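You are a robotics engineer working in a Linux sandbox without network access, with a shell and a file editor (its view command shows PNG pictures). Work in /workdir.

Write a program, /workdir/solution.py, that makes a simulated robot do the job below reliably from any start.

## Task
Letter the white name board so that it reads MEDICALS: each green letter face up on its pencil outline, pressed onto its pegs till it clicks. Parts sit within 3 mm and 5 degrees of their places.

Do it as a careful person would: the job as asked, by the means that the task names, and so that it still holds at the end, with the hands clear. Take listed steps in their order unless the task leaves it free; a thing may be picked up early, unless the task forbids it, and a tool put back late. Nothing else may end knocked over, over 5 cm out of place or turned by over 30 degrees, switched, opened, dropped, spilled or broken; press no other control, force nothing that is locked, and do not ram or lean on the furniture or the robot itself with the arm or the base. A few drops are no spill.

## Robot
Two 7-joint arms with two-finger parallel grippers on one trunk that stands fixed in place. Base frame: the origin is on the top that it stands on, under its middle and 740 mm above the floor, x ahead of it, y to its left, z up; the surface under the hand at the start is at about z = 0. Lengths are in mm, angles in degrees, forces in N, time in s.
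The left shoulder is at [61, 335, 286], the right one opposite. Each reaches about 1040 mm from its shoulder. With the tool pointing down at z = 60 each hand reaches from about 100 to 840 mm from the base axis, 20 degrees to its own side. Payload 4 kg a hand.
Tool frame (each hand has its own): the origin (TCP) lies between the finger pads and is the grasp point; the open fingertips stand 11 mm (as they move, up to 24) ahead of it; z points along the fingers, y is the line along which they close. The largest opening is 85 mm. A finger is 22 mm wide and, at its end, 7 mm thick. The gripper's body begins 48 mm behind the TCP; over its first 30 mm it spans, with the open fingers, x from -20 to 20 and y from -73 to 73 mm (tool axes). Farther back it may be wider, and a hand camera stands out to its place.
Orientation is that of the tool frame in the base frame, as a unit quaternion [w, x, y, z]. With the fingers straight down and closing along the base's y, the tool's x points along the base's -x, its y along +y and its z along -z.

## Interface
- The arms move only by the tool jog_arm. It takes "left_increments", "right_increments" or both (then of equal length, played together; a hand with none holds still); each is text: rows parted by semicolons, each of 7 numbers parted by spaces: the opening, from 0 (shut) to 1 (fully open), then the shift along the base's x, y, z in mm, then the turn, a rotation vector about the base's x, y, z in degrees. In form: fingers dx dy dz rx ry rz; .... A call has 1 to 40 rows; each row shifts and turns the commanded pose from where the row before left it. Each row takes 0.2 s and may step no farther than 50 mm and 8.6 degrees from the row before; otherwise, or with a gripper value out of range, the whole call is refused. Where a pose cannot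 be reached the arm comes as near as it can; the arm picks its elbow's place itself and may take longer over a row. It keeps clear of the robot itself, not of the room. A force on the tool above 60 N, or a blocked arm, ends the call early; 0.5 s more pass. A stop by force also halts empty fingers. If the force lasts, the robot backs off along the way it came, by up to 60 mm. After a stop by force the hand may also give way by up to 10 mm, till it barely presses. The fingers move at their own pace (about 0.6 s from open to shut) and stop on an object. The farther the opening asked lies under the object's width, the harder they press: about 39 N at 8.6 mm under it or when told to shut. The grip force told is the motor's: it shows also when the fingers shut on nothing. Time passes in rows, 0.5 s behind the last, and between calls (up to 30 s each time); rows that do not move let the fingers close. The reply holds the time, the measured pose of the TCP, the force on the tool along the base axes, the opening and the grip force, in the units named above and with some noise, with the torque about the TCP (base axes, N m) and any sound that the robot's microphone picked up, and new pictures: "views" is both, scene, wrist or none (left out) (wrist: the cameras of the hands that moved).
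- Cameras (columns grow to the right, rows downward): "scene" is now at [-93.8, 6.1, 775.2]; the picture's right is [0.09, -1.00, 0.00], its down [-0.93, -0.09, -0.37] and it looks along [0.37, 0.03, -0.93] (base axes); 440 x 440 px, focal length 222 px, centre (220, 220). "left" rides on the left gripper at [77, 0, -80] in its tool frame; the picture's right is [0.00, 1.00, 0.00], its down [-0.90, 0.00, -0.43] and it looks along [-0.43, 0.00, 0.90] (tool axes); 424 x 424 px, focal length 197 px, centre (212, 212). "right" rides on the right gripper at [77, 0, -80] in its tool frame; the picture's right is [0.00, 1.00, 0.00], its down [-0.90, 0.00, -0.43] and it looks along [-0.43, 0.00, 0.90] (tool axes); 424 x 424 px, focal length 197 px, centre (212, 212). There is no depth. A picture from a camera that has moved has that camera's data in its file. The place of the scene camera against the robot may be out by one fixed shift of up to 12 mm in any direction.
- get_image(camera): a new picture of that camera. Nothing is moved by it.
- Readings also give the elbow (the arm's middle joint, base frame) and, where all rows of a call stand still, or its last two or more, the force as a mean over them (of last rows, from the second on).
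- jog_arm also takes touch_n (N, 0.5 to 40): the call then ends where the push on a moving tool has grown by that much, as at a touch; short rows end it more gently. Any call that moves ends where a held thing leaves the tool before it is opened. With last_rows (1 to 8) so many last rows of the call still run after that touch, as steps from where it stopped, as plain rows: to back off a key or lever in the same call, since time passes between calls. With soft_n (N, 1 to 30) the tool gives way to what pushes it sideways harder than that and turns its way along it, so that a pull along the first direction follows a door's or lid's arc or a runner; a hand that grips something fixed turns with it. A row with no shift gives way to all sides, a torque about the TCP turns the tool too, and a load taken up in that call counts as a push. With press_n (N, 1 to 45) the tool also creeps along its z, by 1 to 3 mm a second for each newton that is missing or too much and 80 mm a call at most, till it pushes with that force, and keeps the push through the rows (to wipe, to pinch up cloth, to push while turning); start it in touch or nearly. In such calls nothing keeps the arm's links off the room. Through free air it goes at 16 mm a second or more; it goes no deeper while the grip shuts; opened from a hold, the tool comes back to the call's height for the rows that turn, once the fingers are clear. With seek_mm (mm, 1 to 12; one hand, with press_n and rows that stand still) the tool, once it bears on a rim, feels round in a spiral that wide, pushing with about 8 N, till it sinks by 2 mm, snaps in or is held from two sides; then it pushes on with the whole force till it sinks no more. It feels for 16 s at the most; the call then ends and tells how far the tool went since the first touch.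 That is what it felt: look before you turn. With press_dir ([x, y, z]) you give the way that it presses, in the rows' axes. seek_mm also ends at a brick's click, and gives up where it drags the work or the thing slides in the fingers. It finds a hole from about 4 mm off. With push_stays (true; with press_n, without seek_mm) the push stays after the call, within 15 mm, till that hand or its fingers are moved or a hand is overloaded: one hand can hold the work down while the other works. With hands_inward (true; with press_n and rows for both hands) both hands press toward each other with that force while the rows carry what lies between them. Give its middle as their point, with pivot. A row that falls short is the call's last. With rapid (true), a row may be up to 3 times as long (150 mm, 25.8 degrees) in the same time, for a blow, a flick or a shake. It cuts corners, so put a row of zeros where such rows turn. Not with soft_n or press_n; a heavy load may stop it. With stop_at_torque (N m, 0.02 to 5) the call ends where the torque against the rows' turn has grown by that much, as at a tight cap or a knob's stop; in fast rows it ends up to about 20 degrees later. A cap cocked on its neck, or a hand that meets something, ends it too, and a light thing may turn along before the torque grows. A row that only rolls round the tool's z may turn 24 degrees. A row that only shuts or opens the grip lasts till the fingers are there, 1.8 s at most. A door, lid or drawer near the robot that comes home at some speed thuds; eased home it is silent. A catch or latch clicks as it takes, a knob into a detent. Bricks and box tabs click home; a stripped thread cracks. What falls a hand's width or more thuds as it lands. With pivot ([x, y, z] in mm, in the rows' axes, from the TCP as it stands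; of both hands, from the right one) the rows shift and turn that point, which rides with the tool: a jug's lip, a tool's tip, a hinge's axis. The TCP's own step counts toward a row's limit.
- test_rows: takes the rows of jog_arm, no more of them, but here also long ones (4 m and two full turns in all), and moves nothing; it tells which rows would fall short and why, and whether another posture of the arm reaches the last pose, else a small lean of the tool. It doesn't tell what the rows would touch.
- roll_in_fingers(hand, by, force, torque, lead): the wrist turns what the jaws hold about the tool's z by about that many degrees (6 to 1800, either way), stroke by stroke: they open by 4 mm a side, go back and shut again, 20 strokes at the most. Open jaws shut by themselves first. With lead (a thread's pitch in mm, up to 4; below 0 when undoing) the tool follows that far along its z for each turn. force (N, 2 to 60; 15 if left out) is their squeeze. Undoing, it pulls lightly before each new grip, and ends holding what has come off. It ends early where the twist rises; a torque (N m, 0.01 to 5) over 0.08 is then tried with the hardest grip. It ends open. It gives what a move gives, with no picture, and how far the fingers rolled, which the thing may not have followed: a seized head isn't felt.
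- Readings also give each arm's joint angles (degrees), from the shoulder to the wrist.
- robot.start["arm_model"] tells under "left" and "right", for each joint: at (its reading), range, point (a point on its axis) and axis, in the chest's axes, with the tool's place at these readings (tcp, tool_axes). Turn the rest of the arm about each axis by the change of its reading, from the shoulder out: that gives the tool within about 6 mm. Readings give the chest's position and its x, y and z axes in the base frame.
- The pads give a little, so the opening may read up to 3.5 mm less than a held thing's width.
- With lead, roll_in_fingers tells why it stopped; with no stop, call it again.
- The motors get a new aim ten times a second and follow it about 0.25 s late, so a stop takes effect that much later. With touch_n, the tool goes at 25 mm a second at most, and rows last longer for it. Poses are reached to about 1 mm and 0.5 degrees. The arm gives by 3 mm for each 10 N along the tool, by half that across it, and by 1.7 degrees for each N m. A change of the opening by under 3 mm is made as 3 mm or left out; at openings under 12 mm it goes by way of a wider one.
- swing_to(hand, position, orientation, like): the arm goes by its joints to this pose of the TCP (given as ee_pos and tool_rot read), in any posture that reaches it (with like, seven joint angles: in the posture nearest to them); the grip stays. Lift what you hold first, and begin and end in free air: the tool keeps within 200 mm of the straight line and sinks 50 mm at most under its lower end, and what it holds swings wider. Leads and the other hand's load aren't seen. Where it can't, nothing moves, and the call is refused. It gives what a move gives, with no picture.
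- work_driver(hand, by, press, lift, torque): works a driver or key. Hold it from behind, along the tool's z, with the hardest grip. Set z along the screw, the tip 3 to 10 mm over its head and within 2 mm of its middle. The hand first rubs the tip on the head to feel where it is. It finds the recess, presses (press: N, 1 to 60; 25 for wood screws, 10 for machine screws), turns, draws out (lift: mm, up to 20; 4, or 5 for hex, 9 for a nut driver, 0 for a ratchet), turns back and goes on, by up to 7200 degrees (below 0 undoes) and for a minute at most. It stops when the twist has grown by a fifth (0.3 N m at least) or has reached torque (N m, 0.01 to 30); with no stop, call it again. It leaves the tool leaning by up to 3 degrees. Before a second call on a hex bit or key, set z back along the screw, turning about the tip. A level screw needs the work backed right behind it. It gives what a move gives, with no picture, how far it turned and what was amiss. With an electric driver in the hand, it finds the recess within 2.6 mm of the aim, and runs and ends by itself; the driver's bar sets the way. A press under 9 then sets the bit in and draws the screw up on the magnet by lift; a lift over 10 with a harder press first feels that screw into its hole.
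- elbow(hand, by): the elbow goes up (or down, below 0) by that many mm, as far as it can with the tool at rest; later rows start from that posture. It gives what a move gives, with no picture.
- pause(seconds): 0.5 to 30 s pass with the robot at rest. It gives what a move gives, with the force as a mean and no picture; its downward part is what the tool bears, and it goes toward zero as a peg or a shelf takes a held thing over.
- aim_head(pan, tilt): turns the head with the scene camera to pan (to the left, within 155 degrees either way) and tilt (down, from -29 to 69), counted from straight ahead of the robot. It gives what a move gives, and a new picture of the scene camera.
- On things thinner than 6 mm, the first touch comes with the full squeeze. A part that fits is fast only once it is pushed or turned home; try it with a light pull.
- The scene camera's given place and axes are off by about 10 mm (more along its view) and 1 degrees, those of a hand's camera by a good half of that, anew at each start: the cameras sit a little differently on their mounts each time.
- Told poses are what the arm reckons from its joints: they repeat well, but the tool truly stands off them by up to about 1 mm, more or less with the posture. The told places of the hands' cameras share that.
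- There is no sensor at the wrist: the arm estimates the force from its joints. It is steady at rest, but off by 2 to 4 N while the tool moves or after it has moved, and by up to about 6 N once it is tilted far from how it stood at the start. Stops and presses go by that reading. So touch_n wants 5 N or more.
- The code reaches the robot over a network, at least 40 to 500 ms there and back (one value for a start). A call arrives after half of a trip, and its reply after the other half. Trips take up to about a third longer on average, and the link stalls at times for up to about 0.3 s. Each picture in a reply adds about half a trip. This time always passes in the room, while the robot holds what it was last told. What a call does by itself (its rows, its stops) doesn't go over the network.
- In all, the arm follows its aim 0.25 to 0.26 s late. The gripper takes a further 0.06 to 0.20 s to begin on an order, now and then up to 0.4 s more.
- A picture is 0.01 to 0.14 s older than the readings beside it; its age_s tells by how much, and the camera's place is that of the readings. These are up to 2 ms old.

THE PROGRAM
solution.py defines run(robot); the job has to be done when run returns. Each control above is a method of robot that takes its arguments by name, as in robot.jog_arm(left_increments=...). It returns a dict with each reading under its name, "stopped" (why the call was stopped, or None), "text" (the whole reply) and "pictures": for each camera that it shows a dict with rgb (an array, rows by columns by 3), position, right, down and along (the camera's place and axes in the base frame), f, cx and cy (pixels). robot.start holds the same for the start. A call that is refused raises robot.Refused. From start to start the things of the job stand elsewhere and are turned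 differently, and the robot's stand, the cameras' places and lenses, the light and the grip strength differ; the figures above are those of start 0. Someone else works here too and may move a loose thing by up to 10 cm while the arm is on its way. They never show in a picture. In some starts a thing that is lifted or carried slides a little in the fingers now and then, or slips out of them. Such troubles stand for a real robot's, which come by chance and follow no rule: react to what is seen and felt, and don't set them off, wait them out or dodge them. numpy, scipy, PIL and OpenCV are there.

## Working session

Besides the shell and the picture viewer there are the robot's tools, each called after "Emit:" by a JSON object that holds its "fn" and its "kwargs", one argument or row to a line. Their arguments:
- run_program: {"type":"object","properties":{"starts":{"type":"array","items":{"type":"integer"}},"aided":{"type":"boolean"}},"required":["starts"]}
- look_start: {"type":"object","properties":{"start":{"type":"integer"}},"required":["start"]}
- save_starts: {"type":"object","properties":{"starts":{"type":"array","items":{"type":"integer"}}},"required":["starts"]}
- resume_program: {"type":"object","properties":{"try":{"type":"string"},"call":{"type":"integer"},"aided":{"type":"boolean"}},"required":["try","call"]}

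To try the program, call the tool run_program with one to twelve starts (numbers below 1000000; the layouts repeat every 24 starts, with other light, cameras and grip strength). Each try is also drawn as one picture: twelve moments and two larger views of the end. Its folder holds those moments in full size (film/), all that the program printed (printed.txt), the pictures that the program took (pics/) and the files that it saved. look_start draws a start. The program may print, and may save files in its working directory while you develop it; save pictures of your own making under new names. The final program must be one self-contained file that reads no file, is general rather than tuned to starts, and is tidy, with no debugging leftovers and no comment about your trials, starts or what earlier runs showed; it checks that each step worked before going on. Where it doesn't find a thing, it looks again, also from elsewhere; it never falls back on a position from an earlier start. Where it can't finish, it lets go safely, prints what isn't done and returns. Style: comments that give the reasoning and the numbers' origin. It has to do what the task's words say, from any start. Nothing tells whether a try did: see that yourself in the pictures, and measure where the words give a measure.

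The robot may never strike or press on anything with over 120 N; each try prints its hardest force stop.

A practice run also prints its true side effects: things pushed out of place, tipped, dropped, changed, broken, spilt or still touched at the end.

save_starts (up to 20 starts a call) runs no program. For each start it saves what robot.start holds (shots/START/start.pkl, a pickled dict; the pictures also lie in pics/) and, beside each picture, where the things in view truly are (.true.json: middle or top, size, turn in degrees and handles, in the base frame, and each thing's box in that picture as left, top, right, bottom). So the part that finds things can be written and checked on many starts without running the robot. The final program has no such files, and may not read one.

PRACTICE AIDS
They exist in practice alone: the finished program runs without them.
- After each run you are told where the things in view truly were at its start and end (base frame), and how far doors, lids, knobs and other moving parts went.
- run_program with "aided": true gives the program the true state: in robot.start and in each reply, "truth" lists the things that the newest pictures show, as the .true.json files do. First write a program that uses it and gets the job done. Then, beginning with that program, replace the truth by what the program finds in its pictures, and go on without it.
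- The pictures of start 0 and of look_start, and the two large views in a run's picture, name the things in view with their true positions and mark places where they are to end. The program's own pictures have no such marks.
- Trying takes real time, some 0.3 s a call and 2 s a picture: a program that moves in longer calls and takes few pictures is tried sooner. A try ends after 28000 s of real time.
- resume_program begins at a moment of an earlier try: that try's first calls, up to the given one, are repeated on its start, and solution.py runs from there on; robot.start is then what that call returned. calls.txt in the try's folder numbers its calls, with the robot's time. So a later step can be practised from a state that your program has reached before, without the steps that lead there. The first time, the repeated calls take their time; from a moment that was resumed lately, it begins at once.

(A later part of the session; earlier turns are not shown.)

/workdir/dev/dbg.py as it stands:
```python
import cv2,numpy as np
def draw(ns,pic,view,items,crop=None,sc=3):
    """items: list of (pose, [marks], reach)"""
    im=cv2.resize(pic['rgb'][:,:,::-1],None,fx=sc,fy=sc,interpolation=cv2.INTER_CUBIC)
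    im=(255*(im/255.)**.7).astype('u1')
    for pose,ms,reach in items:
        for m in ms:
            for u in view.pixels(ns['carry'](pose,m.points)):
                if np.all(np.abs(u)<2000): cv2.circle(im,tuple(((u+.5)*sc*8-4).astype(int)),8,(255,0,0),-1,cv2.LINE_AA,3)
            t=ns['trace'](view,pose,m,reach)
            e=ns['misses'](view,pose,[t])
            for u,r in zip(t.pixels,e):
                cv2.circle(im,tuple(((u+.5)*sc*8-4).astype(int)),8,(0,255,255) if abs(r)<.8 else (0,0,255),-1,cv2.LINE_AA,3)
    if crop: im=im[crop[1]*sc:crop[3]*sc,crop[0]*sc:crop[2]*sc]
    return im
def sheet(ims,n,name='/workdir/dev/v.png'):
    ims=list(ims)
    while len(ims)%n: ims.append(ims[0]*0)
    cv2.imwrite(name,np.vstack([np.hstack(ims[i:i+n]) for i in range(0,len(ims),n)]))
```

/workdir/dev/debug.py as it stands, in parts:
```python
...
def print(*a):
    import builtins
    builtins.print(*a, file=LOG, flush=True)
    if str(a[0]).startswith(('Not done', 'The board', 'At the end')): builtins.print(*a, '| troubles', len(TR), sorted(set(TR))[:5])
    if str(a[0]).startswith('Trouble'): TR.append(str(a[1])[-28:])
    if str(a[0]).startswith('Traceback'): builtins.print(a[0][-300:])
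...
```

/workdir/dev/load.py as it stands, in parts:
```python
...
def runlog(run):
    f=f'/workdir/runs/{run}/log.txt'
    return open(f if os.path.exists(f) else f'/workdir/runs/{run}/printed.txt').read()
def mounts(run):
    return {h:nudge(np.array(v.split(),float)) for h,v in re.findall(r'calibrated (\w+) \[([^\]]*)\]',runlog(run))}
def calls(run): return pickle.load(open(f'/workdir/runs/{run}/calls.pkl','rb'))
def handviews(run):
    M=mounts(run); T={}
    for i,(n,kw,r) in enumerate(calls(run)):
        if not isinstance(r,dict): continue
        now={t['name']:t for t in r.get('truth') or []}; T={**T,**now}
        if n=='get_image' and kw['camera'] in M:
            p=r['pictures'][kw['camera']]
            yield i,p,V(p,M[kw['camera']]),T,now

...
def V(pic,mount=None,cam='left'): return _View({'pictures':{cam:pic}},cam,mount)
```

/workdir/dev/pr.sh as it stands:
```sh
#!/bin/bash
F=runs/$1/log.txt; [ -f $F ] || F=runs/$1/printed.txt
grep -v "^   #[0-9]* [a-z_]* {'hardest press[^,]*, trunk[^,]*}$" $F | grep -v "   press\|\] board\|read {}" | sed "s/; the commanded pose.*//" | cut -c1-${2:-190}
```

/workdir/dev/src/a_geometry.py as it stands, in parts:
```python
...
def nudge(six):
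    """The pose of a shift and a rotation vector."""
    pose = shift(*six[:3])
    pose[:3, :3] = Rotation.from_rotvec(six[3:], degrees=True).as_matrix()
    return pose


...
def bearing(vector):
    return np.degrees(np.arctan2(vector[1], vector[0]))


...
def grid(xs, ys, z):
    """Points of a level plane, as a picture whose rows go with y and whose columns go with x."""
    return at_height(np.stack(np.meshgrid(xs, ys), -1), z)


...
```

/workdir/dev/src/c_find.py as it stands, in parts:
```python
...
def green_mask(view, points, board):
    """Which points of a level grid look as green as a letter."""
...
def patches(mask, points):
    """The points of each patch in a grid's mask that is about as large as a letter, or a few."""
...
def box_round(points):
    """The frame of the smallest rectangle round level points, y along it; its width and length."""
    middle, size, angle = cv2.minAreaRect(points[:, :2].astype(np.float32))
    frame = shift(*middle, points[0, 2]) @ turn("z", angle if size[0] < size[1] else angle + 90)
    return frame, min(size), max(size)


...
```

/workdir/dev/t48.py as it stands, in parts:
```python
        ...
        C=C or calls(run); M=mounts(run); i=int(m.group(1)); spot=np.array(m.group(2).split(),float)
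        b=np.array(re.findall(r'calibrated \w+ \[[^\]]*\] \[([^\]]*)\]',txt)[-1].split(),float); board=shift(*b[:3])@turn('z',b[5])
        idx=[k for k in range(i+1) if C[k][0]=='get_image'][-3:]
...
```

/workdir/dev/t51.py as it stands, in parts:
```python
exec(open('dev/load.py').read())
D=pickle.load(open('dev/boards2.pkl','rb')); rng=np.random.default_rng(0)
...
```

View /workdir/dev/v.png

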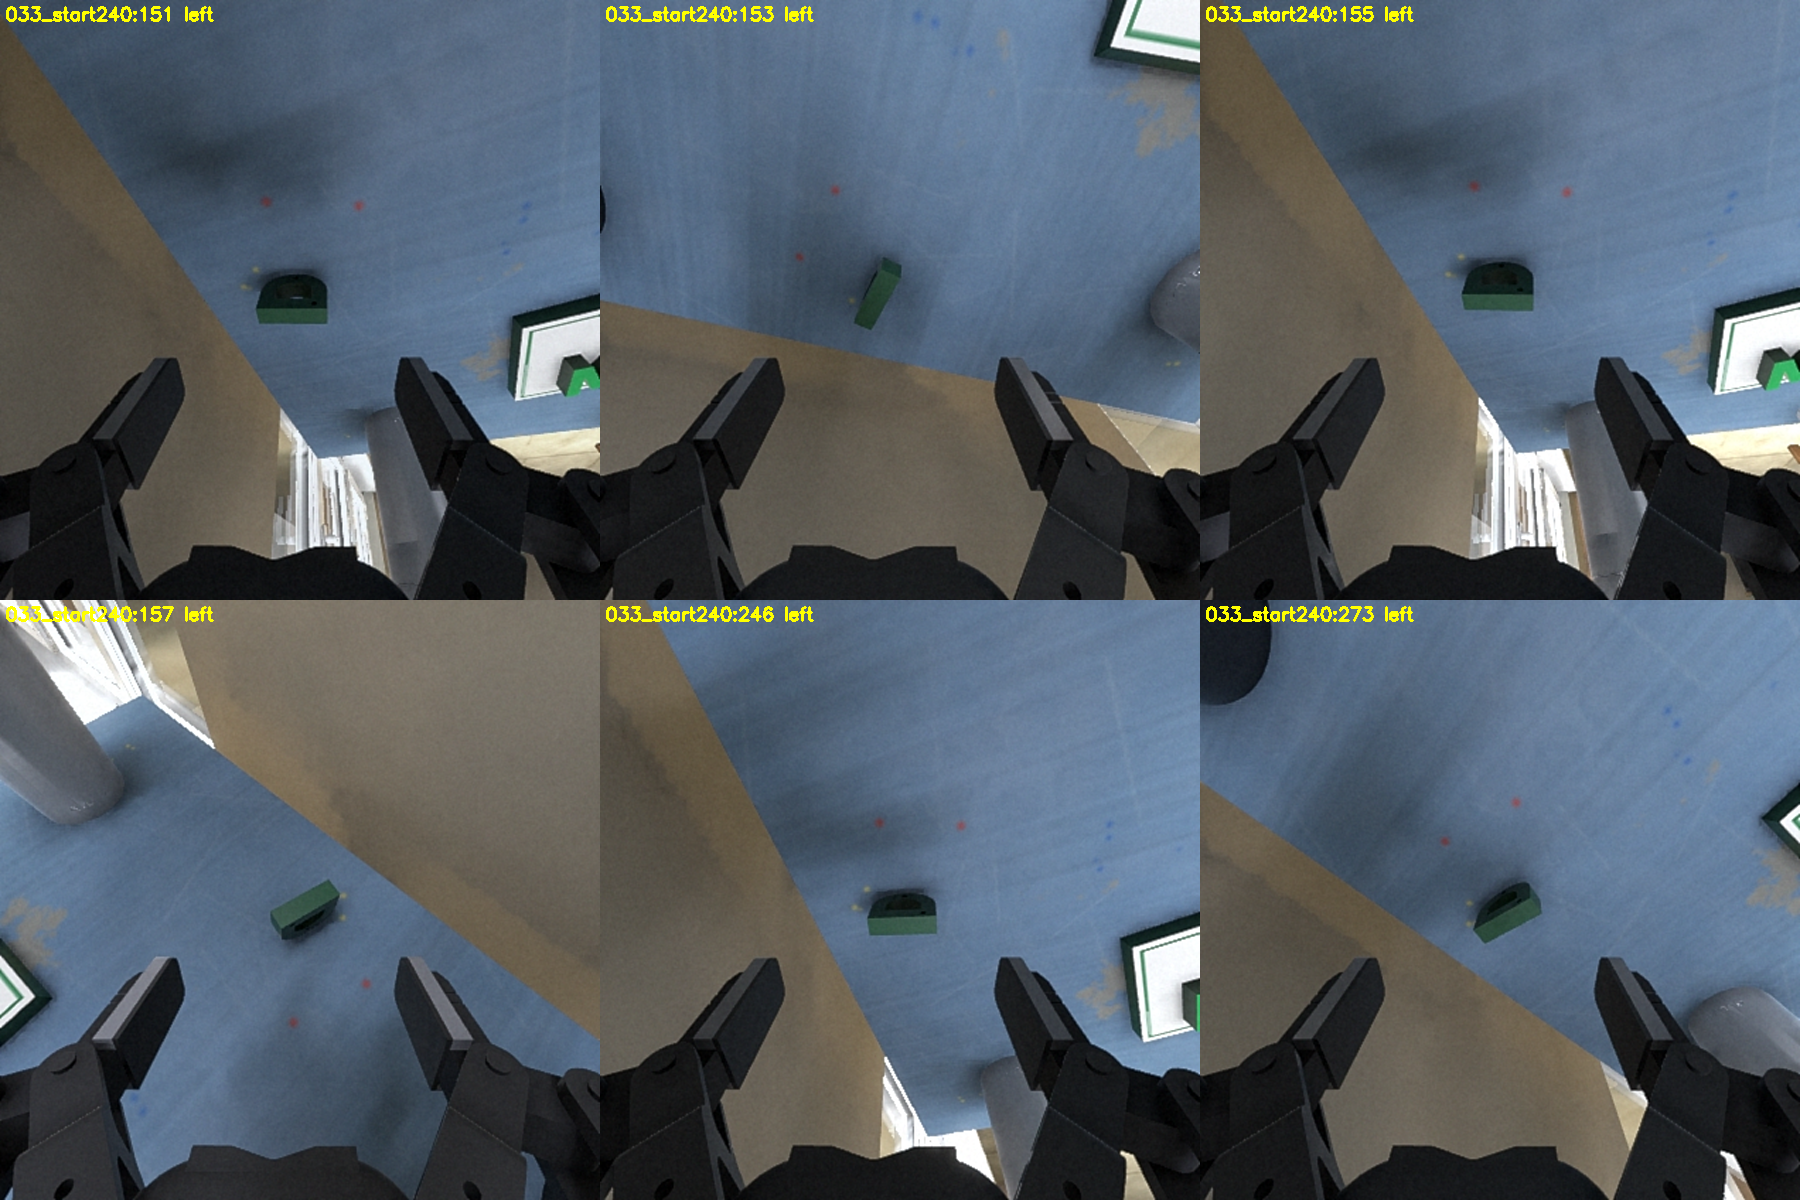

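```bash
cd /workdir; grep -H "footprint" runs/*/log.txt runs/*/printed.txt 2>/dev/null | cut -c1-170; for r in 243 244 247 248 249 250 251; do echo == $r; dev/pr.sh 033_start$r 190 | grep -B7 -A6 "Trouble" | grep -v "holes\|section\|press" ; done | cut -c1-190
```

```text
runs/022_start37/log.txt:[236 t563] footprint [ 584.78 -138.91    0.  ] 180.0 11.0 34.0
runs/022_start37/log.txt:[250 t602] footprint [ 585.29 -138.7     0.  ] 180.0 11.0 33.00000762939453
runs/022_start37/log.txt:[293 t711] footprint [ 585.18 -138.2     0.  ] 180.0 11.0 33.99999237060547
runs/022_start37/log.txt:[307 t749] footprint [ 584.49 -138.68    0.  ] 180.0 11.0 35.0
runs/022_start37/log.txt:[385 t921] footprint [ 584.85 -138.89    0.  ] 180.0 10.0 33.0
runs/022_start37/log.txt:[399 t959] footprint [ 584.21 -138.64    0.  ] 180.0 11.0 34.0
runs/022_start37/log.txt:[412 t1004] footprint [ 591.94 -130.12    0.  ] 153.43495178222656 22.807893753051758 55.90169906616211
runs/022_start37/log.txt:[427 t1050] footprint [ 585.13 -137.65    0.  ] 180.0 11.0 34.00000762939453
runs/022_start37/log.txt:[441 t1088] footprint [ 585.25 -138.91    0.  ] 180.0 11.0 33.0
runs/022_start37/log.txt:[454 t1133] footprint [ 592.07 -130.18    0.  ] 152.40270614624026 22.88072967529297 56.85942077636719
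runs/022_start37/log.txt:[466 t1185] footprint [ 591.59 -130.98    0.  ] 153.94650650024414 23.03856658935547 56.777889251708984
runs/022_start37/log.txt:[481 t1230] footprint [ 585.12 -138.77    0.  ] 180.0 11.0 33.0
runs/022_start37/log.txt:[495 t1268] footprint [ 584.59 -138.82    0.  ] 180.0 11.0 34.99999237060547
runs/022_start37/log.txt:[508 t1313] footprint [ 591.37 -130.91    0.  ] 154.4861297607422 22.80815887451172 55.42054748535156
runs/022_start37/log.txt:[520 t1363] footprint [ 591.27 -131.11    0.  ] 154.4861297607422 22.377426147460938 55.420536041259766
runs/022_start37/log.txt:[532 t1413] footprint [ 591.49 -130.85    0.  ] 153.43495178222656 23.255107879638672 55.90169906616211
runs/022_start37/log.txt:[547 t1459] footprint [ 584.88 -138.39    0.  ] 180.0 11.0 34.0
runs/022_start37/log.txt:[561 t1497] footprint [ 585.04 -137.69    0.  ] 180.0 11.0 33.0
runs/022_start37/log.txt:[574 t1542] footprint [ 591.69 -130.03    0.  ] 153.43495178222656 22.360679626464844 55.90169143676758
runs/022_start37/log.txt:[589 t1588] footprint [ 584.73 -138.85    0.  ] 180.0 10.0 34.0
runs/022_start37/log.txt:[603 t1626] footprint [ 584.81 -138.62    0.  ] 180.0 10.0 32.99999237060547
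runs/022_start37/log.txt:[639 t1718] footprint [ 591.5  -131.04    0.  ] 154.4861297607422 22.29538345336914 55.420536041259766
runs/022_start37/log.txt:[651 t1768] footprint [ 591.33 -131.11    0.  ] 155.4622802734375 23.216819763183594 57.19169235229492
runs/022_start37/log.txt:[663 t1818] footprint [ 591.35 -130.77    0.  ] 154.4861297607422 22.808155059814453 55.851261138916016
runs/022_start37/log.txt:[678 t1864] footprint [ 585.02 -137.91    0.  ] 180.0 11.0 33.0
runs/022_start37/log.txt:[692 t1902] footprint [ 585.14 -138.48    0.  ] 180.0 11.0 34.00000762939453
runs/022_start37/log.txt:[705 t1946] footprint [ 591.64 -130.73    0.  ] 153.94649505615234 23.018598556518555 56.77788162231445
runs/022_start37/log.txt:[720 t1992] footprint [ 584.48 -138.86    0.  ] 180.0 11.0 34.0
runs/022_start37/log.txt:[735 t2029] footprint [ 584.98 -138.5     0.  ] 180.0 11.0 34.0
runs/022_start37/log.txt:[749 t2068] footprint [ 585.03 -137.13    0.  ] 180.0 11.0 33.99999237060547
runs/022_start37/log.txt:[762 t2112] footprint [ 591.16 -131.32    0.  ] 156.03751373291016 23.048355102539062 56.75784683227539
runs/022_start37/log.txt:[774 t2162] footprint [ 591.59 -131.91    0.  ] 155.4622802734375 22.959732055664062 57.191688537597656
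runs/022_start37/log.txt:[786 t2212] footprint [ 591.87 -130.4     0.  ] 153.43495178222656 22.360679626464844 55.90169906616211
runs/022_start37/log.txt:[801 t2258] footprint [ 585.15 -137.79    0.  ] 180.0 11.0 33.0
runs/022_start37/log.txt:[816 t2295] footprint [ 584.61 -137.53    0.  ] 180.0 10.0 34.0
runs/022_start37/log.txt:[830 t2333] footprint [ 584.98 -137.79    0.  ] 180.0 11.0 33.99999237060547
runs/022_start37/log.txt:[844 t2375] footprint [ 584.79 -138.99    0.  ] 180.0 10.0 33.0
runs/022_start37/log.txt:[858 t2413] footprint [ 584.71 -138.63    0.  ] 180.0 10.0 34.0
runs/022_start37/log.txt:[876 t2459] footprint [ 584.98 -137.96    0.  ] 180.0 11.0 32.99999237060547
runs/022_start37/log.txt:[890 t2505] footprint [ 591.38 -131.37    0.  ] 155.4622802734375 23.216819763183594 57.19169235229492
runs/022_start37/log.txt:[902 t2554] footprint [ 591.79 -131.18    0.  ] 154.4400405883789 23.73004913330078 57.65814971923828
runs/022_start37/log.txt:[917 t2600] footprint [ 584.62 -138.95    0.  ] 180.0 11.0 32.99999237060547
runs/022_start37/log.txt:[932 t2637] footprint [ 585.11 -139.76    0.  ] 180.0 11.0 35.00000762939453
runs/022_start37/log.txt:[946 t2675] footprint [ 585.12 -138.05    0.  ] 180.0 11.0 35.00000762939453
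runs/022_start37/log.txt:[960 t2717] footprint [ 584.73 -138.17    0.  ] 180.0 10.0 34.0
runs/022_start37/log.txt:[975 t2768] footprint [ 591.93 -130.65    0.  ] 153.94649505615234 23.49774169921875 56.77788162231445
runs/022_start37/log.txt:[990 t2814] footprint [ 584.83 -139.43    0.  ] 180.0 11.0 35.0
runs/022_start37/log.txt:[1004 t2856] footprint [ 591.28 -131.47    0.  ] 154.98310089111328 23.439931869506836 56.30416488647461
runs/022_start37/log.txt:[1016 t2906] footprint [ 591.85 -130.89    0.  ] 154.44003295898438 23.730052947998047 57.65814971923828
runs/022_start37/log.txt:[1029 t2947] footprint [ 591.79 -130.66    0.  ] 153.94649505615234 23.477773666381836 57.21709060668945
runs/022_start37/log.txt:[1044 t2993] footprint [ 584.89 -138.83    0.  ] 180.0 10.0 33.0
runs/022_start37/log.txt:[1060 t3032] footprint [ 585.21 -138.85    0.  ] 180.0 11.0 32.99999237060547
runs/022_start37/log.txt:[1075 t3078] footprint [ 591.92 -130.95    0.  ] 154.98310852050784 23.983642578125 57.21036148071289
runs/022_start37/log.txt:[1087 t3128] footprint [ 591.74 -131.1     0.  ] 153.94650650024414 23.93695068359375 56.777889251708984
runs/022_start37/log.txt:[1102 t3178] footprint [ 584.9  -138.44    0.  ] 180.0 11.0 34.0
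runs/022_start37/log.txt:[1116 t3217] footprint [ 584.76 -138.93    0.  ] 180.0 10.0 33.0
runs/022_start37/log.txt:[1130 t3263] footprint [ 591.87 -130.8     0.  ] 153.43494415283203 22.807893753051758 55.901695251464844
runs/022_start37/log.txt:[1145 t3306] footprint [ 584.43 -138.72    0.  ] 180.0 11.0 33.0
runs/022_start37/log.txt:[1160 t3343] footprint [ 585.15 -138.4     0.  ] 180.0 11.0 34.0
runs/022_start37/log.txt:[1174 t3381] footprint [ 585.31 -138.23    0.  ] 180.0 11.0 35.0
runs/022_start37/log.txt:[1188 t3423] footprint [ 584.63 -138.83    0.  ] 180.0 10.0 33.0
runs/022_start37/log.txt:[1203 t3474] footprint [ 591.72 -130.25    0.  ] 153.43495178222656 22.807889938354492 55.90169906616211
runs/022_start37/log.txt:[1216 t3514] footprint [ 591.83 -131.11    0.  ] 153.94650650024414 23.936954498291016 56.79785919189453
runs/022_start37/log.txt:[1231 t3560] footprint [ 585.2  -140.31    0.  ] 180.0 11.0 33.99999237060547
runs/022_start37/log.txt:[1245 t3604] footprint [ 591.54 -131.17    0.  ] 154.98310089111328 23.500349044799805 56.7270622253418
runs/022_start37/log.txt:[1257 t3654] footprint [ 591.56 -130.71    0.  ] 154.98310852050784 23.07745933532715 56.30418014526367
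runs/022_start37/log.txt:[1272 t3704] footprint [ 584.72 -138.58    0.  ] 180.0 10.0 34.0
runs/022_start37/log.txt:[1286 t3742] footprint [ 585.26 -138.65    0.  ] 180.0 11.0 33.0
runs/022_start37/log.txt:[1301 t3789] footprint [ 591.85 -130.78    0.  ] 153.94649505615234 23.89702033996582 57.21709060668945
runs/022_start37/log.txt:[1316 t3832] footprint [ 585.14 -139.21    0.  ] 180.0 11.0 33.0
runs/022_start37/log.txt:[1330 t3871] footprint [ 584.9  -138.32    0.  ] 180.0 11.0 33.0
runs/022_start37/log.txt:[1344 t3918] footprint [ 591.81 -130.85    0.  ] 154.98310089111328 23.500349044799805 56.30417251586914
runs/022_start37/log.txt:[1356 t3954] footprint [ 591.46 -131.16    0.  ] 154.98310089111328 23.439937591552734 56.30417251586914
runs/022_start37/log.txt:[1369 t4006] footprint [ 591.34 -131.47    0.  ] 154.98310089111328 23.017051696777344 56.30417251586914
runs/022_start37/log.txt:[1382 t4047] footprint [ 591.85 -131.75    0.  ] 155.4622802734375 24.126506805419922 57.191688537597656
runs/022_start37/log.txt:[1394 t4096] footprint [ 591.44 -131.39    0.  ] 154.98310852050784 23.4399356842041 56.30418014526367
runs/022_start37/log.txt:[1409 t4142] footprint [ 585.02 -139.19    0.  ] 180.0 11.0 34.0
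runs/022_start37/log.txt:[1424 t4178] footprint [ 584.84 -138.28    0.  ] 180.0 11.0 34.0
runs/022_start37/log.txt:[1438 t4216] footprint [ 584.89 -139.17    0.  ] 180.0 10.0 32.99999237060547
runs/022_start51/log.txt:[302 t711] footprint [ 578.51 -189.27    0.  ] 25.463346481323242 12.382087707519531 39.25293731689453
runs/022_start51/log.txt:[432 t1072] footprint [ 579.51 -194.63    0.  ] 26.565050125122074 12.521980285644531 28.621667861938477
runs/022_start51/log.txt:[528 t1368] footprint [ 580.07 -195.53    0.  ] 18.434947967529297 11.700427055358887 25.930675506591797
runs/022_start51/log.txt:[976 t2753] footprint [ 580.25 -194.79    0.  ] 26.565050125122074 12.969193458557129 25.491174697875977
runs/022_start73/log.txt:[468 t943] footprint [638.54 -87.88   0.  ] 180.0 11.0 32.0
runs/022_start73/log.txt:[483 t980] footprint [638.32 -89.77   0.  ] 180.0 11.0 31.0
runs/022_start73/log.txt:[514 t1068] footprint [638.18 -89.06   0.  ] 180.0 10.0 27.0
runs/022_start73/log.txt:[525 t1096] footprint [638.17 -88.     0.  ] 180.0 10.0 28.0
runs/022_start73/log.txt:[536 t1124] footprint [638.07 -88.74   0.  ] 180.0 11.0 30.0
runs/022_start73/log.txt:[550 t1160] footprint [638.34 -88.8    0.  ] 180.0 11.0 31.0
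runs/022_start73/log.txt:[565 t1197] footprint [637.87 -87.72   0.  ] 180.0 11.0 29.0
runs/022_start73/log.txt:[576 t1225] footprint [638.   -88.88   0.  ] 180.0 10.0 30.0
runs/022_start73/log.txt:[628 t1353] footprint [638.22 -88.53   0.  ] 180.0 11.0 30.0
runs/022_start73/log.txt:[662 t1459] footprint [638.09 -88.99   0.  ] 180.0 11.0 30.0
runs/022_start73/log.txt:[684 t1536] footprint [642.99 -75.75   0.  ] 146.3099365234375 16.91835594177246 49.368316650390625
runs/022_start73/log.txt:[700 t1579] footprint [638.06 -88.99   0.  ] 180.0 11.0 28.0
runs/022_start73/log.txt:[723 t1638] footprint [637.84 -88.74   0.  ] 180.0 11.0 29.0
runs/022_start73/log.txt:[757 t1743] footprint [642.6  -75.83   0.  ] 145.17551040649414 17.38177490234375 49.39707946777344
runs/022_start73/log.txt:[773 t1786] footprint [638.21 -88.82   0.  ] 180.0 11.0 31.0
runs/022_start74/log.txt:[305 t702] footprint [636.14 -89.14   0.  ] 180.0 9.0 29.0
runs/022_start74/log.txt:[360 t824] footprint [429.27 -55.62   0.  ] 90.0 17.000003814697266 49.0
runs/022_start74/log.txt:[445 t1008] footprint [637.12 -89.45   0.  ] 180.0 11.0 30.0
runs/023_start103/log.txt:[69 t160] footprint [313.83 -35.84   0.  ] 135.0 12.727922439575195 38.890869140625
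runs/023_start103/log.txt:[314 t645] footprint [307.53 -37.98   0.  ] 135.0 16.26345443725586 44.547725677490234
runs/023_start103/log.txt:[328 t678] footprint [307.5  -37.87   0.  ] 134.99999618530273 16.97056007385254 44.5477180480957
runs/023_start103/log.txt:[342 t721] footprint [307.85 -37.49   0.  ] 135.0 16.263456344604492 43.84062194824219
runs/023_start103/log.txt:[357 t758] footprint [310.9  -36.05   0.  ] 129.80556869506836 16.388721466064453 37.77088165283203
runs/023_start103/log.txt:[371 t792] footprint [310.53 -36.55   0.  ] 139.76364517211914 14.621784210205078 38.28675842285156
runs/023_start103/log.txt:[385 t826] footprint [310.39 -35.76   0.  ] 135.0 16.263456344604492 38.18376159667969
runs/023_start103/log.txt:[400 t864] footprint [308.16 -37.42   0.  ] 135.0 16.26345443725586 43.84062194824219
runs/023_start103/log.txt:[414 t902] footprint [307.65 -37.78   0.  ] 135.0 16.970563888549805 43.133514404296875
runs/023_start103/log.txt:[428 t939] footprint [307.9  -37.42   0.  ] 132.7093963623047 16.617862701416016 43.74906921386719
runs/023_start103/log.txt:[442 t984] footprint [308.1  -37.65   0.  ] 132.7093963623047 16.843955993652344 44.54039764404297
runs/023_start103/log.txt:[456 t1021] footprint [307.86 -37.61   0.  ] 132.27368545532227 16.816818237304688 43.9255256652832
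runs/023_start103/log.txt:[471 t1068] footprint [310.32 -35.74   0.  ] 135.0 16.26345443725586 36.06244659423828
runs/023_start103/log.txt:[485 t1103] footprint [310.28 -36.4    0.  ] 133.2642936706543 15.84906005859375 38.037742614746094
runs/023_start103/log.txt:[499 t1136] footprint [311.51 -35.93   0.  ] 136.7357063293457 14.692506790161133 36.79551696777344
runs/023_start103/log.txt:[513 t1173] footprint [310.59 -36.56   0.  ] 139.3987045288086 15.944388389587402 38.8305549621582
runs/023_start103/log.txt:[528 t1221] footprint [307.57 -37.46   0.  ] 134.99999237060547 16.26345443725586 43.13350296020508
runs/023_start103/log.txt:[542 t1260] footprint [307.8  -37.26   0.  ] 131.9872055053711 17.31875228881836 43.185386657714844
runs/023_start103/log.txt:[556 t1293] footprint [308.09 -37.36   0.  ] 132.51044845581055 16.70882797241211 43.86067199707031
runs/023_start103/log.txt:[570 t1335] footprint [308.53 -37.38   0.  ] 137.29061126708984 16.843955993652344 44.48387145996094
runs/023_start103/log.txt:[584 t1368] footprint [307.42 -38.15   0.  ] 135.0 16.26345443725586 45.25482940673828
runs/023_start103/log.txt:[598 t1416] footprint [308.07 -37.75   0.  ] 132.7093963623047 16.222198486328125 43.86211395263672
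runs/023_start103/log.txt:[612 t1454] footprint [307.99 -38.11   0.  ] 134.99999618530273 16.26345443725586 44.547725677490234
runs/023_start103/log.txt:[627 t1491] footprint [310.84 -36.55   0.  ] 137.29061126708984 15.939581871032715 37.64454650878906
runs/023_start103/log.txt:[641 t1540] footprint [310.36 -37.09   0.  ] 131.6335334777832 16.027780532836914 37.453514099121094
runs/023_start103/log.txt:[655 t1574] footprint [309.93 -35.93   0.  ] 135.0 16.263456344604492 38.18376159667969
runs/023_start103/log.txt:[669 t1608] footprint [310.55 -36.44   0.  ] 135.0 16.26345443725586 36.06244659423828
runs/023_start103/log.txt:[684 t1654] footprint [308.42 -36.02   0.  ] 135.0 16.263456344604492 38.890869140625
runs/023_start103/log.txt:[698 t1690] footprint [307.73 -37.34   0.  ] 132.51044845581055 17.20026397705078 43.86067581176758
runs/023_start103/log.txt:[712 t1736] footprint [307.67 -38.     0.  ] 135.0 16.970561981201172 43.84062194824219
runs/023_start103/log.txt:[726 t1775] footprint [307.99 -37.42   0.  ] 135.0 15.55634880065918 43.84061813354492
runs/023_start103/log.txt:[740 t1809] footprint [308.09 -37.59   0.  ] 132.27368545532227 16.68228530883789 43.589195251464844
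runs/023_start103/log.txt:[754 t1851] footprint [307.97 -37.3    0.  ] 135.0 15.55634880065918 43.84061813354492
runs/023_start103/log.txt:[769 t1888] footprint [310.65 -36.54   0.  ] 139.0856170654297 14.710747718811035 38.389007568359375
runs/023_start103/log.txt:[783 t1925] footprint [309.75 -35.84   0.  ] 135.0 16.263458251953125 38.183773040771484
runs/023_start103/log.txt:[797 t1958] footprint [310.17 -36.77   0.  ] 135.0 14.849242210388184 38.890869140625
runs/023_start103/log.txt:[812 t1996] footprint [307.45 -37.74   0.  ] 135.0 16.970561981201172 44.547725677490234
runs/023_start103/log.txt:[826 t2034] footprint [308.34 -36.09   0.  ] 130.6012954711914 16.161319732666016 39.806739807128906
runs/023_start103/log.txt:[840 t2082] footprint [308.49 -37.48   0.  ] 137.12109375 16.697221755981445 43.86292266845703
runs/023_start103/log.txt:[854 t2118] footprint [307.38 -37.68   0.  ] 135.0 16.26345443725586 43.84062194824219
runs/023_start103/log.txt:[868 t2155] footprint [307.9  -37.77   0.  ] 135.0 16.970561981201172 43.133514404296875
runs/023_start103/log.txt:[909 t2263] footprint [310.77 -35.5    0.  ] 135.0 14.142134666442871 33.941123962402344
runs/023_start103/log.txt:[924 t2304] footprint [311.85 -35.75   0.  ] 136.84761428833008 14.408358573913574 36.8872184753418
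runs/023_start103/log.txt:[938 t2344] footprint [311.16 -36.38   0.  ] 136.7357063293457 15.078023910522461 36.79551696777344
runs/023_start103/log.txt:[952 t2381] footprint [311.72 -35.64   0.  ] 138.8140754699707 14.11081314086914 35.93553924560547
runs/023_start103/log.txt:[967 t2434] footprint [311.89 -34.53   0.  ] 140.19442749023438 14.596205711364746 32.905479431152344
runs/023_start103/log.txt:[981 t2472] footprint [312.89 -35.22   0.  ] 145.30485153198242 14.167006492614746 34.97479248046875
runs/023_start103/log.txt:[995 t2517] footprint [312.47 -34.78   0.  ] 141.34019088745117 14.367987632751465 34.35822677612305
runs/023_start103/log.txt:[1009 t2565] footprint [312.02 -34.12   0.  ] 140.1944236755371 15.236387252807617 34.313880920410156
runs/023_start103/log.txt:[1023 t2597] footprint [312.54 -34.49   0.  ] 139.3987045288086 13.666620254516602 34.2750129699707
runs/023_start103/log.txt:[1037 t2648] footprint [312.91 -34.91   0.  ] 142.43141174316406 14.206260681152344 33.83894729614258
runs/023_start103/log.txt:[1051 t2687] footprint [312.67 -34.81   0.  ] 141.8427734375 14.659221649169922 34.822669982910156
runs/023_start103/log.txt:[1065 t2735] footprint [312.19 -34.37   0.  ] 141.34019088745117 14.680334091186523 34.35822677612305
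runs/023_start103/log.txt:[1080 t2789] footprint [311.   -35.67   0.  ] 133.3634262084961 16.075069427490234 36.83533477783203
runs/023_start103/log.txt:[1095 t2837] footprint [312.57 -35.44   0.  ] 143.97262954711914 14.777813911437988 33.966915130615234
runs/023_start103/log.txt:[1109 t2877] footprint [311.67 -35.46   0.  ] 141.34018325805664 14.836507797241211 33.42118453979492
runs/023_start103/log.txt:[1123 t2909] footprint [312.78 -35.01   0.  ] 146.30994033813477 14.976905822753906 33.282012939453125
runs/023_start103/log.txt:[1137 t2945] footprint [313.21 -34.22   0.  ] 145.30484008789062 14.483229637145996 33.01417541503906
runs/025_start103/log.txt:[52 t726] footprint [307.01 -38.25   0.  ] 133.2642936706543 16.191741943359375 42.96379852294922
runs/027_start118/log.txt:[45 t129] footprint [ 299.43 -110.84   18.  ] 74.74488067626953 11.840283393859863 46.65947723388672
runs/032_start124/log.txt:[216 t468] footprint [403.81 180.9    0.  ] 32.735225677490234 11.836583137512207 30.16225814819336
== 243
[38 t92] read {'D': ([509.6, -102.5, 0.0], 0)}
[38 t92] hover D [-1.73 -3.17  0.    0.    0.   -0.45]
[41 t100] grip D 53.9 54
   #42 jog_arm {'stopped': 'stopped in row 5 (left hand): the held thing left the tool
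Trouble: the D slipped out of the fingers
[47 t113] read {'E': ([466.0, -207.2, 0.0], 0), 'I': ([581.4, -181.1, 6.2], 90), 'D': ([504.7, -99.5, 0.0], 0)}
--
   #115 jog_arm {'heard': 'snap'}
[119 t263] lies D 1.0 [ 0.08 -0.22 -0.    0.    0.01 -0.11]
[122 t269] read {'L': ([262.7, 310.3, 0.0], 0)}
[122 t269] hover L [ 2.07  0.38  0.    0.    0.   -1.46]
[124 t275] grip L 53.9 54
   #125 jog_arm {'stopped': 'stopped in row 5 (right hand): the held thing left the tool
Trouble: the L slipped out of the fingers
[127 t279] via right 4.83 0.11 0.3 [ 0. -6.  0.  0.  0.  6.  0.]
[131 t289] read {'S': ([438.1, 277.0, 0.0], 0), 'L': ([253.8, 315.2, 0.0], 0)}
[131 t289] via right 1.12 0.0 0.3 [0. 0. 0. 0. 0. 0. 0.]
   POSTURE [11.6 -2.  11.3 79.8  0.5 90.1 -0.2] [ 0.   -1.6   0.   79.46  0.   90.14 -0.  ]
[136 t302] hover S [0.1  3.57 0.   0.   0.   1.54]
[139 t309] grip S 53.1 54
   #141 swing_to {'stopped': 'stopped (left hand): the held thing left the tool
Trouble: the left hand lost its letter
[145 t319] lies I 0.0 [0. 0. 0. 0. 0. 0.]
[145 t319] lies C 0.0 [0. 0. 0. 0. 0. 0.]
[145 t319] lies L 0.0 [0. 0. 0. 0. 0. 0.]
[145 t319] lies S 0.32 [ 0.59 -8.95 -0.03 -0.   -0.    0.5 ]
[145 t319] read {'S': ([273.6, -205.5, 22.5], 0)}
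== 244
[16 t46] read {'A': ([400.9, 43.9, 0.0], 0)}
[16 t46] hover A [-0.36  0.13  0.    0.    0.   -0.02]
[18 t53] grip A 54.0 54
   #20 swing_to {'stopped': 'stopped (left hand): the held thing left the tool
Trouble: the left hand lost its letter
[24 t62] lies M 0.0 [0. 0. 0. 0. 0. 0.]
[24 t62] lies E 0.0 [0. 0. 0. 0. 0. 0.]
[24 t62] lies D 0.0 [0. 0. 0. 0. 0. 0.]
[24 t62] lies I 0.0 [0. 0. 0. 0. 0. 0.]
[24 t62] lies C 0.0 [0. 0. 0. 0. 0. 0.]
[24 t62] lies A 0.0 [0. 0. 0. 0. 0. 0.]
--
[61 t140] read {'C': ([387.4, -298.0, 0.0], 0), 'E': ([363.0, -183.6, 0.0], 0)}
[61 t140] hover C [0.61 0.45 0.   0.   0.   0.58]
[63 t147] grip C 0.0 54
Trouble: the fingers didn't close on the C
--
   #221 jog_arm {'heard': 'snap'}
[225 t471] lies I 1.0 [-0.01 -0.1  -0.1  -0.01  0.    0.31]
   REFUSED swing_to it found no way there; nothing moved [155.31732928102616, 342.96798602212283, 96.9559097696861]
   REFUSED swing_to it found no way there; nothing moved [155.31732928102616, 342.96798602212283, 96.9559097696861]
   REFUSED swing_to it found no way there; nothing moved [155.31732928102616, 342.96798602212283, 96.9559097696861]
   REFUSED swing_to it found no way there; nothing moved [155.31732928102616, 342.96798602212283, 96.9559097696861]
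Trouble: the right hand didn't get where it was sent
[236 t488] read {'L': ([162.0, 345.5, 0.0], 0)}
[236 t488] hover L [ 0.07 -0.28  0.    0.    0.    0.06]
[238 t494] grip L 54.0 54
[239 t496] spot [475. 225.   0.] -59.999999999999986
[241 t500] hand L 0.92 0.99 1.00 [ 0. -0.  0.  0.  0. -0.]
== 247
[53 t112] lies D 0.98 [-0.02 -0.13  0.28 -0.03 -0.01 -0.52]
[56 t120] read {'I': ([320.8, -324.4, 6.2], 90)}
[56 t120] hover I [ 0.89  2.05  0.    0.   -0.   -0.2 ]
[58 t126] grip I 0.0 54
Trouble: the fingers didn't close on the I
[63 t135] read {'A': ([378.6, -85.5, 0.0], 0), 'S': ([352.5, 3.0, 0.0], 0)}
[63 t135] hover A [-0.61 -1.07  0.    0.    0.    0.11]
[65 t141] grip A 54.1 54
== 248
[60 t126] read {'E': ([706.7, 165.6, 0.0], 0), 'I': ([593.1, 227.2, 6.2], 90)}
[60 t126] hover I [ 0.48 -0.62  0.    0.   -0.   -0.71]
[62 t133] grip I 0.0 54
Trouble: the fingers didn't close on the I
[67 t141] read {'D': ([734.4, 286.2, 0.0], 0)}
[67 t141] hover D [-0.43 -0.04  0.    0.    0.    0.06]
[69 t148] grip D 54.0 54
--
[97 t196] read {'I': ([671.8, 232.3, 6.2], 90)}
[97 t196] hover I [-0.43  0.75  0.    0.   -0.   -1.06]
[99 t202] grip I 54.0 54
[100 t204] spot [650. 275.   0.] -19.999999999999986
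[100 t204] via left inf 0.36 0.3 [  0. -24.   0. -20.   0.  44.   0.]
   #101 swing_to {'stopped': 'stopped (left hand): the held thing left the tool
Trouble: the left hand lost its letter
[105 t213] read {'L': ([807.4, 570.0, 0.0], 0)}
[107 t214] read {'L': ([807.3, 570.0, 0.0], 0)}
[109 t219] via left 7.11 0.11 0.3 [  0. -12.   0.   0.   0.  12.   0.]
== 249
[85 t220] read {'I': ([551.4, 225.0, 0.0], 0)}
[85 t220] hover I [ 1.36 -0.03  0.    0.    0.    0.23]
[87 t227] grip I 54.0 54
   #89 swing_to {'stopped': 'stopped (left hand): the held thing left the tool
   POSTURE [ 48.   29.8   1.2 111.7  -0.4  38.7  -7.6] [ 69.52  23.69   0.   124.26  -0.    32.05   7.31]
Trouble: the left hand lost its letter
[93 t237] read {'E': ([500.5, 41.7, 0.0], 0), 'I': ([367.1, 47.1, 0.0], 0)}
== 250
[13 t41] via left 0.43 0.06 0.3 [ 0. -6.  0.  0.  0.  6.  0.]
[17 t49] read {'S': ([780.3, 328.4, 0.0], 0), 'C': ([688.4, 416.2, 0.0], 0), 'A': ([757.6, 469.3, 0.0], 0)}
[17 t49] hover C [0.12 0.78 0.   0.   0.   0.95]
[19 t57] grip C 0.0 54
Trouble: the fingers didn't close on the C
[24 t68] read {'S': ([780.3, 328.5, 0.0], 0)}
[24 t68] hover S [-0.03  0.11  0.    0.    0.   -0.03]
[26 t75] grip S 53.5 54
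--
[51 t123] read {'I': ([726.8, 152.2, 6.2], 90)}
[51 t123] hover I [ 0.76  0.09  0.   -0.    0.   -0.22]
[53 t130] grip I 54.0 54
[54 t132] spot [650. 150.   0.] 0.0
[54 t132] via left 26.23 0.11 0.3 [  0. -12.   0.   0.   0.  12.   0.]
   #56 swing_to {'stopped': 'stopped (left hand): the held thing left the tool
   POSTURE [ 33.4  44.2   7.9 114.  -45.  -26.9  -0.4] [ 30.68  49.2    0.   124.55 -32.79 -54.68   3.9 ]
Trouble: the left hand lost its letter
[61 t150] read {'I': ([646.6, 142.9, 16.0], 180), 'E': ([519.6, 184.3, 0.0], 0)}
--
[159 t375] read {'I': ([599.8, 75.0, 0.0], 0)}
[159 t375] hover I [-0.24 -0.03  0.    0.    0.    0.18]
[161 t382] grip I 54.0 54
   #163 swing_to {'stopped': 'stopped (left hand): the held thing left the tool
   POSTURE [14.  49.3  0.3 70.5  0.5 60.  11.9] [-28.95  46.85   0.    75.65  -0.    57.5    1.93]
Trouble: the left hand lost its letter
[169 t397] read {'I': ([611.5, 158.2, 6.2], 90)}
== 251
[36 t83] read {'A': ([428.0, 87.1, 0.0], 0), 'M': ([410.8, 176.9, 0.0], 0)}
[36 t83] hover A [ 0.74  1.43  0.    0.    0.   -0.05]
[38 t90] grip A 0.0 54
Trouble: the fingers didn't close on the A
[43 t100] read {'I': ([504.5, -101.9, 6.2], 90)}
[43 t100] hover I [ 2.12  1.18  0.    0.    0.   -0.88]
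[45 t106] grip I 54.1 54
--
[154 t320] read {'D': ([495.5, 337.0, 0.0], 0), 'L': ([422.7, 391.1, 0.0], 0)}
[157 t327] read {'L': ([423.0, 392.0, 0.0], 0)}
[157 t327] hover L [0.3  0.89 0.   0.   0.   0.2 ]
[159 t334] grip L 54.1 54
   #160 jog_arm {'stopped': 'stopped in row 6 (left hand): the held thing left the tool
Trouble: the L slipped out of the fingers
[164 t344] read {'D': ([495.8, 337.0, 0.0], 0), 'L': ([432.2, 383.2, 0.0], 0)}
[167 t350] read {'D': ([494.9, 337.1, 0.0], 0)}
[167 t350] hover D [-0.91  0.05  0.    0.    0.    0.06]
```

```bash
cd /workdir; cat > dev/t52.py <<'E'
exec(open('dev/load.py').read())
cases=[('033_start240',157,(350,392)),('033_start240',252,(350,392)),('033_start240',279,(350,392)),('022_start37',236,(588,-134)),('022_start37',412,(588,-134)),('022_start51',302,(578,-189)),('022_start73',684,(643,-76)),('022_start74',360,(429,-56)),('023_start103',69,(310,-37)),('023_start103',314,(310,-37)),('032_start124',216,(404,181))]
ims=[]
for run,i,xy in cases:
    C=calls(run); M=mounts(run)
    b=np.array(re.findall(r'calibrated \w+ \[[^\]]*\] \[([^\]]*)\]',runlog(run))[-1].split(),float); board=nudge(b)
    idx=[k for k in range(i+1) if C[k][0]=='get_image'][-3:]
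    vs=[V(C[k][2]['pictures'][C[k][1]['camera']],M[C[k][1]['camera']]) for k in idx]
    T=[t for k in idx for t in C[k][2].get('truth') or [] if norm(np.subtract(t.get('middle',(0,0,0))[:2],xy))<40]
    print(run,i,[(t['name'],t['middle'],t.get('turned',t.get('turn'))) for t in T[-1:]])
    steps=np.arange(-70.,71); row=[]
    out=''
    for z in range(0,56,5):
        pts=grid(xy[0]+steps,xy[1]+steps,z)
        foot=np.all([green_mask(v,pts,board) for v in vs],0)
        row.append(foot*255)
        for p in patches(foot,pts):
            f,w,l=box_round(p); out+=' | %d: %.0f,%.0f %.0f° %.0fx%.0f a%d'%(z,f[0,3],f[1,3],bearing(f[:,0])%180,w,l,len(p))
    print(out)
    pts=grid(xy[0]+steps,xy[1]+steps,10)
    ims.append(np.hstack(row))
cv2.imwrite('dev/v.png',np.vstack(ims).astype(np.uint8))
E
python3 dev/t52.py
```

```text
033_start240 157 []
 | 15: 347,397 167° 15x53 a547 | 20: 348,396 166° 15x56 a703 | 25: 350,396 166° 16x58 a828 | 30: 351,396 166° 18x57 a920 | 35: 352,395 166° 18x57 a949 | 40: 353,394 167° 18x55 a940 | 45: 354,393 166° 18x52 a847 | 50: 356,392 166° 14x49 a590 | 55: 357,388 167° 9x42 a348
033_start240 252 []
 | 15: 347,397 166° 16x55 a592 | 20: 348,397 166° 16x57 a723 | 25: 350,397 166° 17x57 a829 | 30: 351,396 166° 19x57 a923 | 35: 352,395 166° 18x57 a956 | 40: 353,394 166° 18x55 a952 | 45: 354,393 166° 18x52 a847 | 50: 356,391 168° 14x49 a577 | 55: 358,387 168° 10x40 a320
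033_start240 279 []
 | 10: 340,390 3° 12x37 a350 | 15: 346,397 169° 16x55 a653 | 20: 347,397 168° 17x56 a750 | 25: 349,397 168° 18x57 a858 | 30: 351,396 166° 19x56 a921 | 35: 352,395 166° 19x56 a959 | 40: 353,394 166° 19x55 a974 | 45: 355,393 163° 18x53 a880 | 50: 357,391 163° 14x49 a608 | 55: 359,388 164° 9x43 a358
022_start37 236 []
 | 0: 584,-139 0° 11x36 a362 | 5: 586,-137 179° 15x49 a507 | 5: 640,-138 0° 11x29 a284 | 10: 600,-138 177° 45x68 a1104 | 10: 638,-139 0° 13x38 a382 | 15: 609,-139 45° 66x66 a1967 | 20: 610,-139 90° 62x63 a1775 | 25: 585,-139 0° 12x36 a341 | 25: 633,-138 0° 14x39 a386
022_start37 412 []
 | 0: 592,-130 152° 23x56 a825 | 5: 592,-131 153° 28x63 a902 | 10: 593,-132 154° 34x66 a950 | 15: 610,-138 90° 65x66 a1749 | 20: 608,-139 90° 62x63 a1773 | 25: 625,-149 149° 19x48 a438 | 25: 586,-124 144° 18x43 a391
022_start51 302 []
 | 0: 576,-186 26° 14x55 a714 | 0: 639,-186 175° 16x48 a574 | 0: 557,-131 60° 14x39 a386 | 5: 575,-186 27° 17x55 a870 | 5: 638,-186 172° 16x49 a578 | 5: 554,-129 67° 16x47 a522 | 10: 638,-187 174° 17x51 a581 | 10: 576,-186 27° 18x55 a873 | 10: 554,-131 70° 17x49 a560 | 15: 639,-190 0° 18x56 a644 | 15: 576,-185 27° 16x51 a756 | 15: 553,-132 70° 18x51 a573 | 20: 639,-190 0° 18x54 a617 | 20: 575,-183 25° 10x45 a416 | 20: 570,-138 0° 16x17 a260 | 25: 570,-138 0° 17x17 a272 | 30: 570,-139 157° 17x18 a273 | 35: 569,-138 153° 16x18 a258
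022_start73 684 []
 | 0: 642,-76 146° 18x52 a701 | 5: 643,-75 144° 21x55 a719 | 10: 644,-75 143° 24x58 a729 | 15: 662,-88 90° 65x66 a1651 | 20: 662,-88 90° 62x63 a1728 | 25: 678,-101 142° 13x38 a319
022_start74 360 []
 | 0: 429,-59 83° 20x51 a786 | 5: 405,-88 90° 17x18 a286 | 5: 429,-60 82° 23x54 a956 | 10: 406,-88 0° 20x20 a386 | 10: 430,-60 81° 26x57 a1155 | 15: 406,-88 0° 23x24 a498 | 15: 430,-61 81° 29x60 a1336 | 20: 408,-88 90° 20x22 a417 | 20: 431,-62 80° 31x60 a1434 | 25: 410,-88 90° 16x20 a313 | 25: 432,-64 75° 32x60 a1372 | 30: 433,-66 74° 31x59 a1256 | 35: 433,-67 75° 29x56 a997 | 40: 432,-70 74° 30x51 a812 | 45: 429,-76 55° 15x29 a303 | 45: 435,-62 74° 9x44 a312 | 50: 428,-77 56° 15x28 a342 | 55: 427,-76 90° 16x22 a309
023_start103 69 []
 | 0: 364,-80 0° 32x45 a805 | 0: 312,-34 135° 18x40 a608 | 0: 355,3 153° 38x56 a1035 | 5: 363,-78 0° 34x47 a957 | 5: 312,-35 135° 19x45 a710 | 5: 355,4 155° 40x56 a1413 | 10: 363,-78 0° 34x50 a1026 | 10: 312,-34 135° 19x49 a790 | 10: 355,4 162° 41x57 a1610 | 15: 362,-78 0° 35x50 a1064 | 15: 312,-34 132° 19x50 a801 | 15: 356,4 159° 40x57 a1619 | 20: 364,-77 0° 32x44 a846 | 20: 314,-32 133° 20x49 a796 | 20: 356,3 162° 36x53 a1197 | 25: 365,-80 0° 30x33 a598 | 25: 316,-30 133° 20x48 a776 | 25: 352,3 177° 27x46 a720 | 30: 371,-80 0° 18x25 a347 | 30: 318,-29 135° 21x47 a730 | 35: 372,-78 0° 16x21 a277 | 35: 319,-28 135° 21x40 a636 | 40: 318,-28 131° 20x34 a530 | 45: 320,-27 127° 18x26 a386 | 50: 324,-28 0° 17x19 a276
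023_start103 314 []
 | 0: 308,-39 135° 17x45 a640 | 5: 308,-38 135° 21x47 a806 | 10: 309,-37 135° 23x49 a875 | 15: 310,-36 135° 22x49 a856 | 20: 311,-34 137° 22x49 a803 | 25: 314,-31 135° 21x46 a750 | 30: 314,-30 135° 21x42 a676 | 35: 315,-29 137° 20x38 a601 | 40: 316,-28 135° 20x33 a511 | 45: 318,-27 135° 16x28 a370
032_start124 216 []
 | 0: 404,181 33° 12x30 a255 | 5: 408,174 36° 15x49 a523 | 10: 409,174 32° 17x51 a686 | 15: 409,173 35° 20x53 a802 | 20: 410,174 35° 20x55 a868 | 25: 411,175 35° 20x52 a815 | 30: 417,168 29° 20x29 a479 | 35: 418,168 32° 18x24 a377
```

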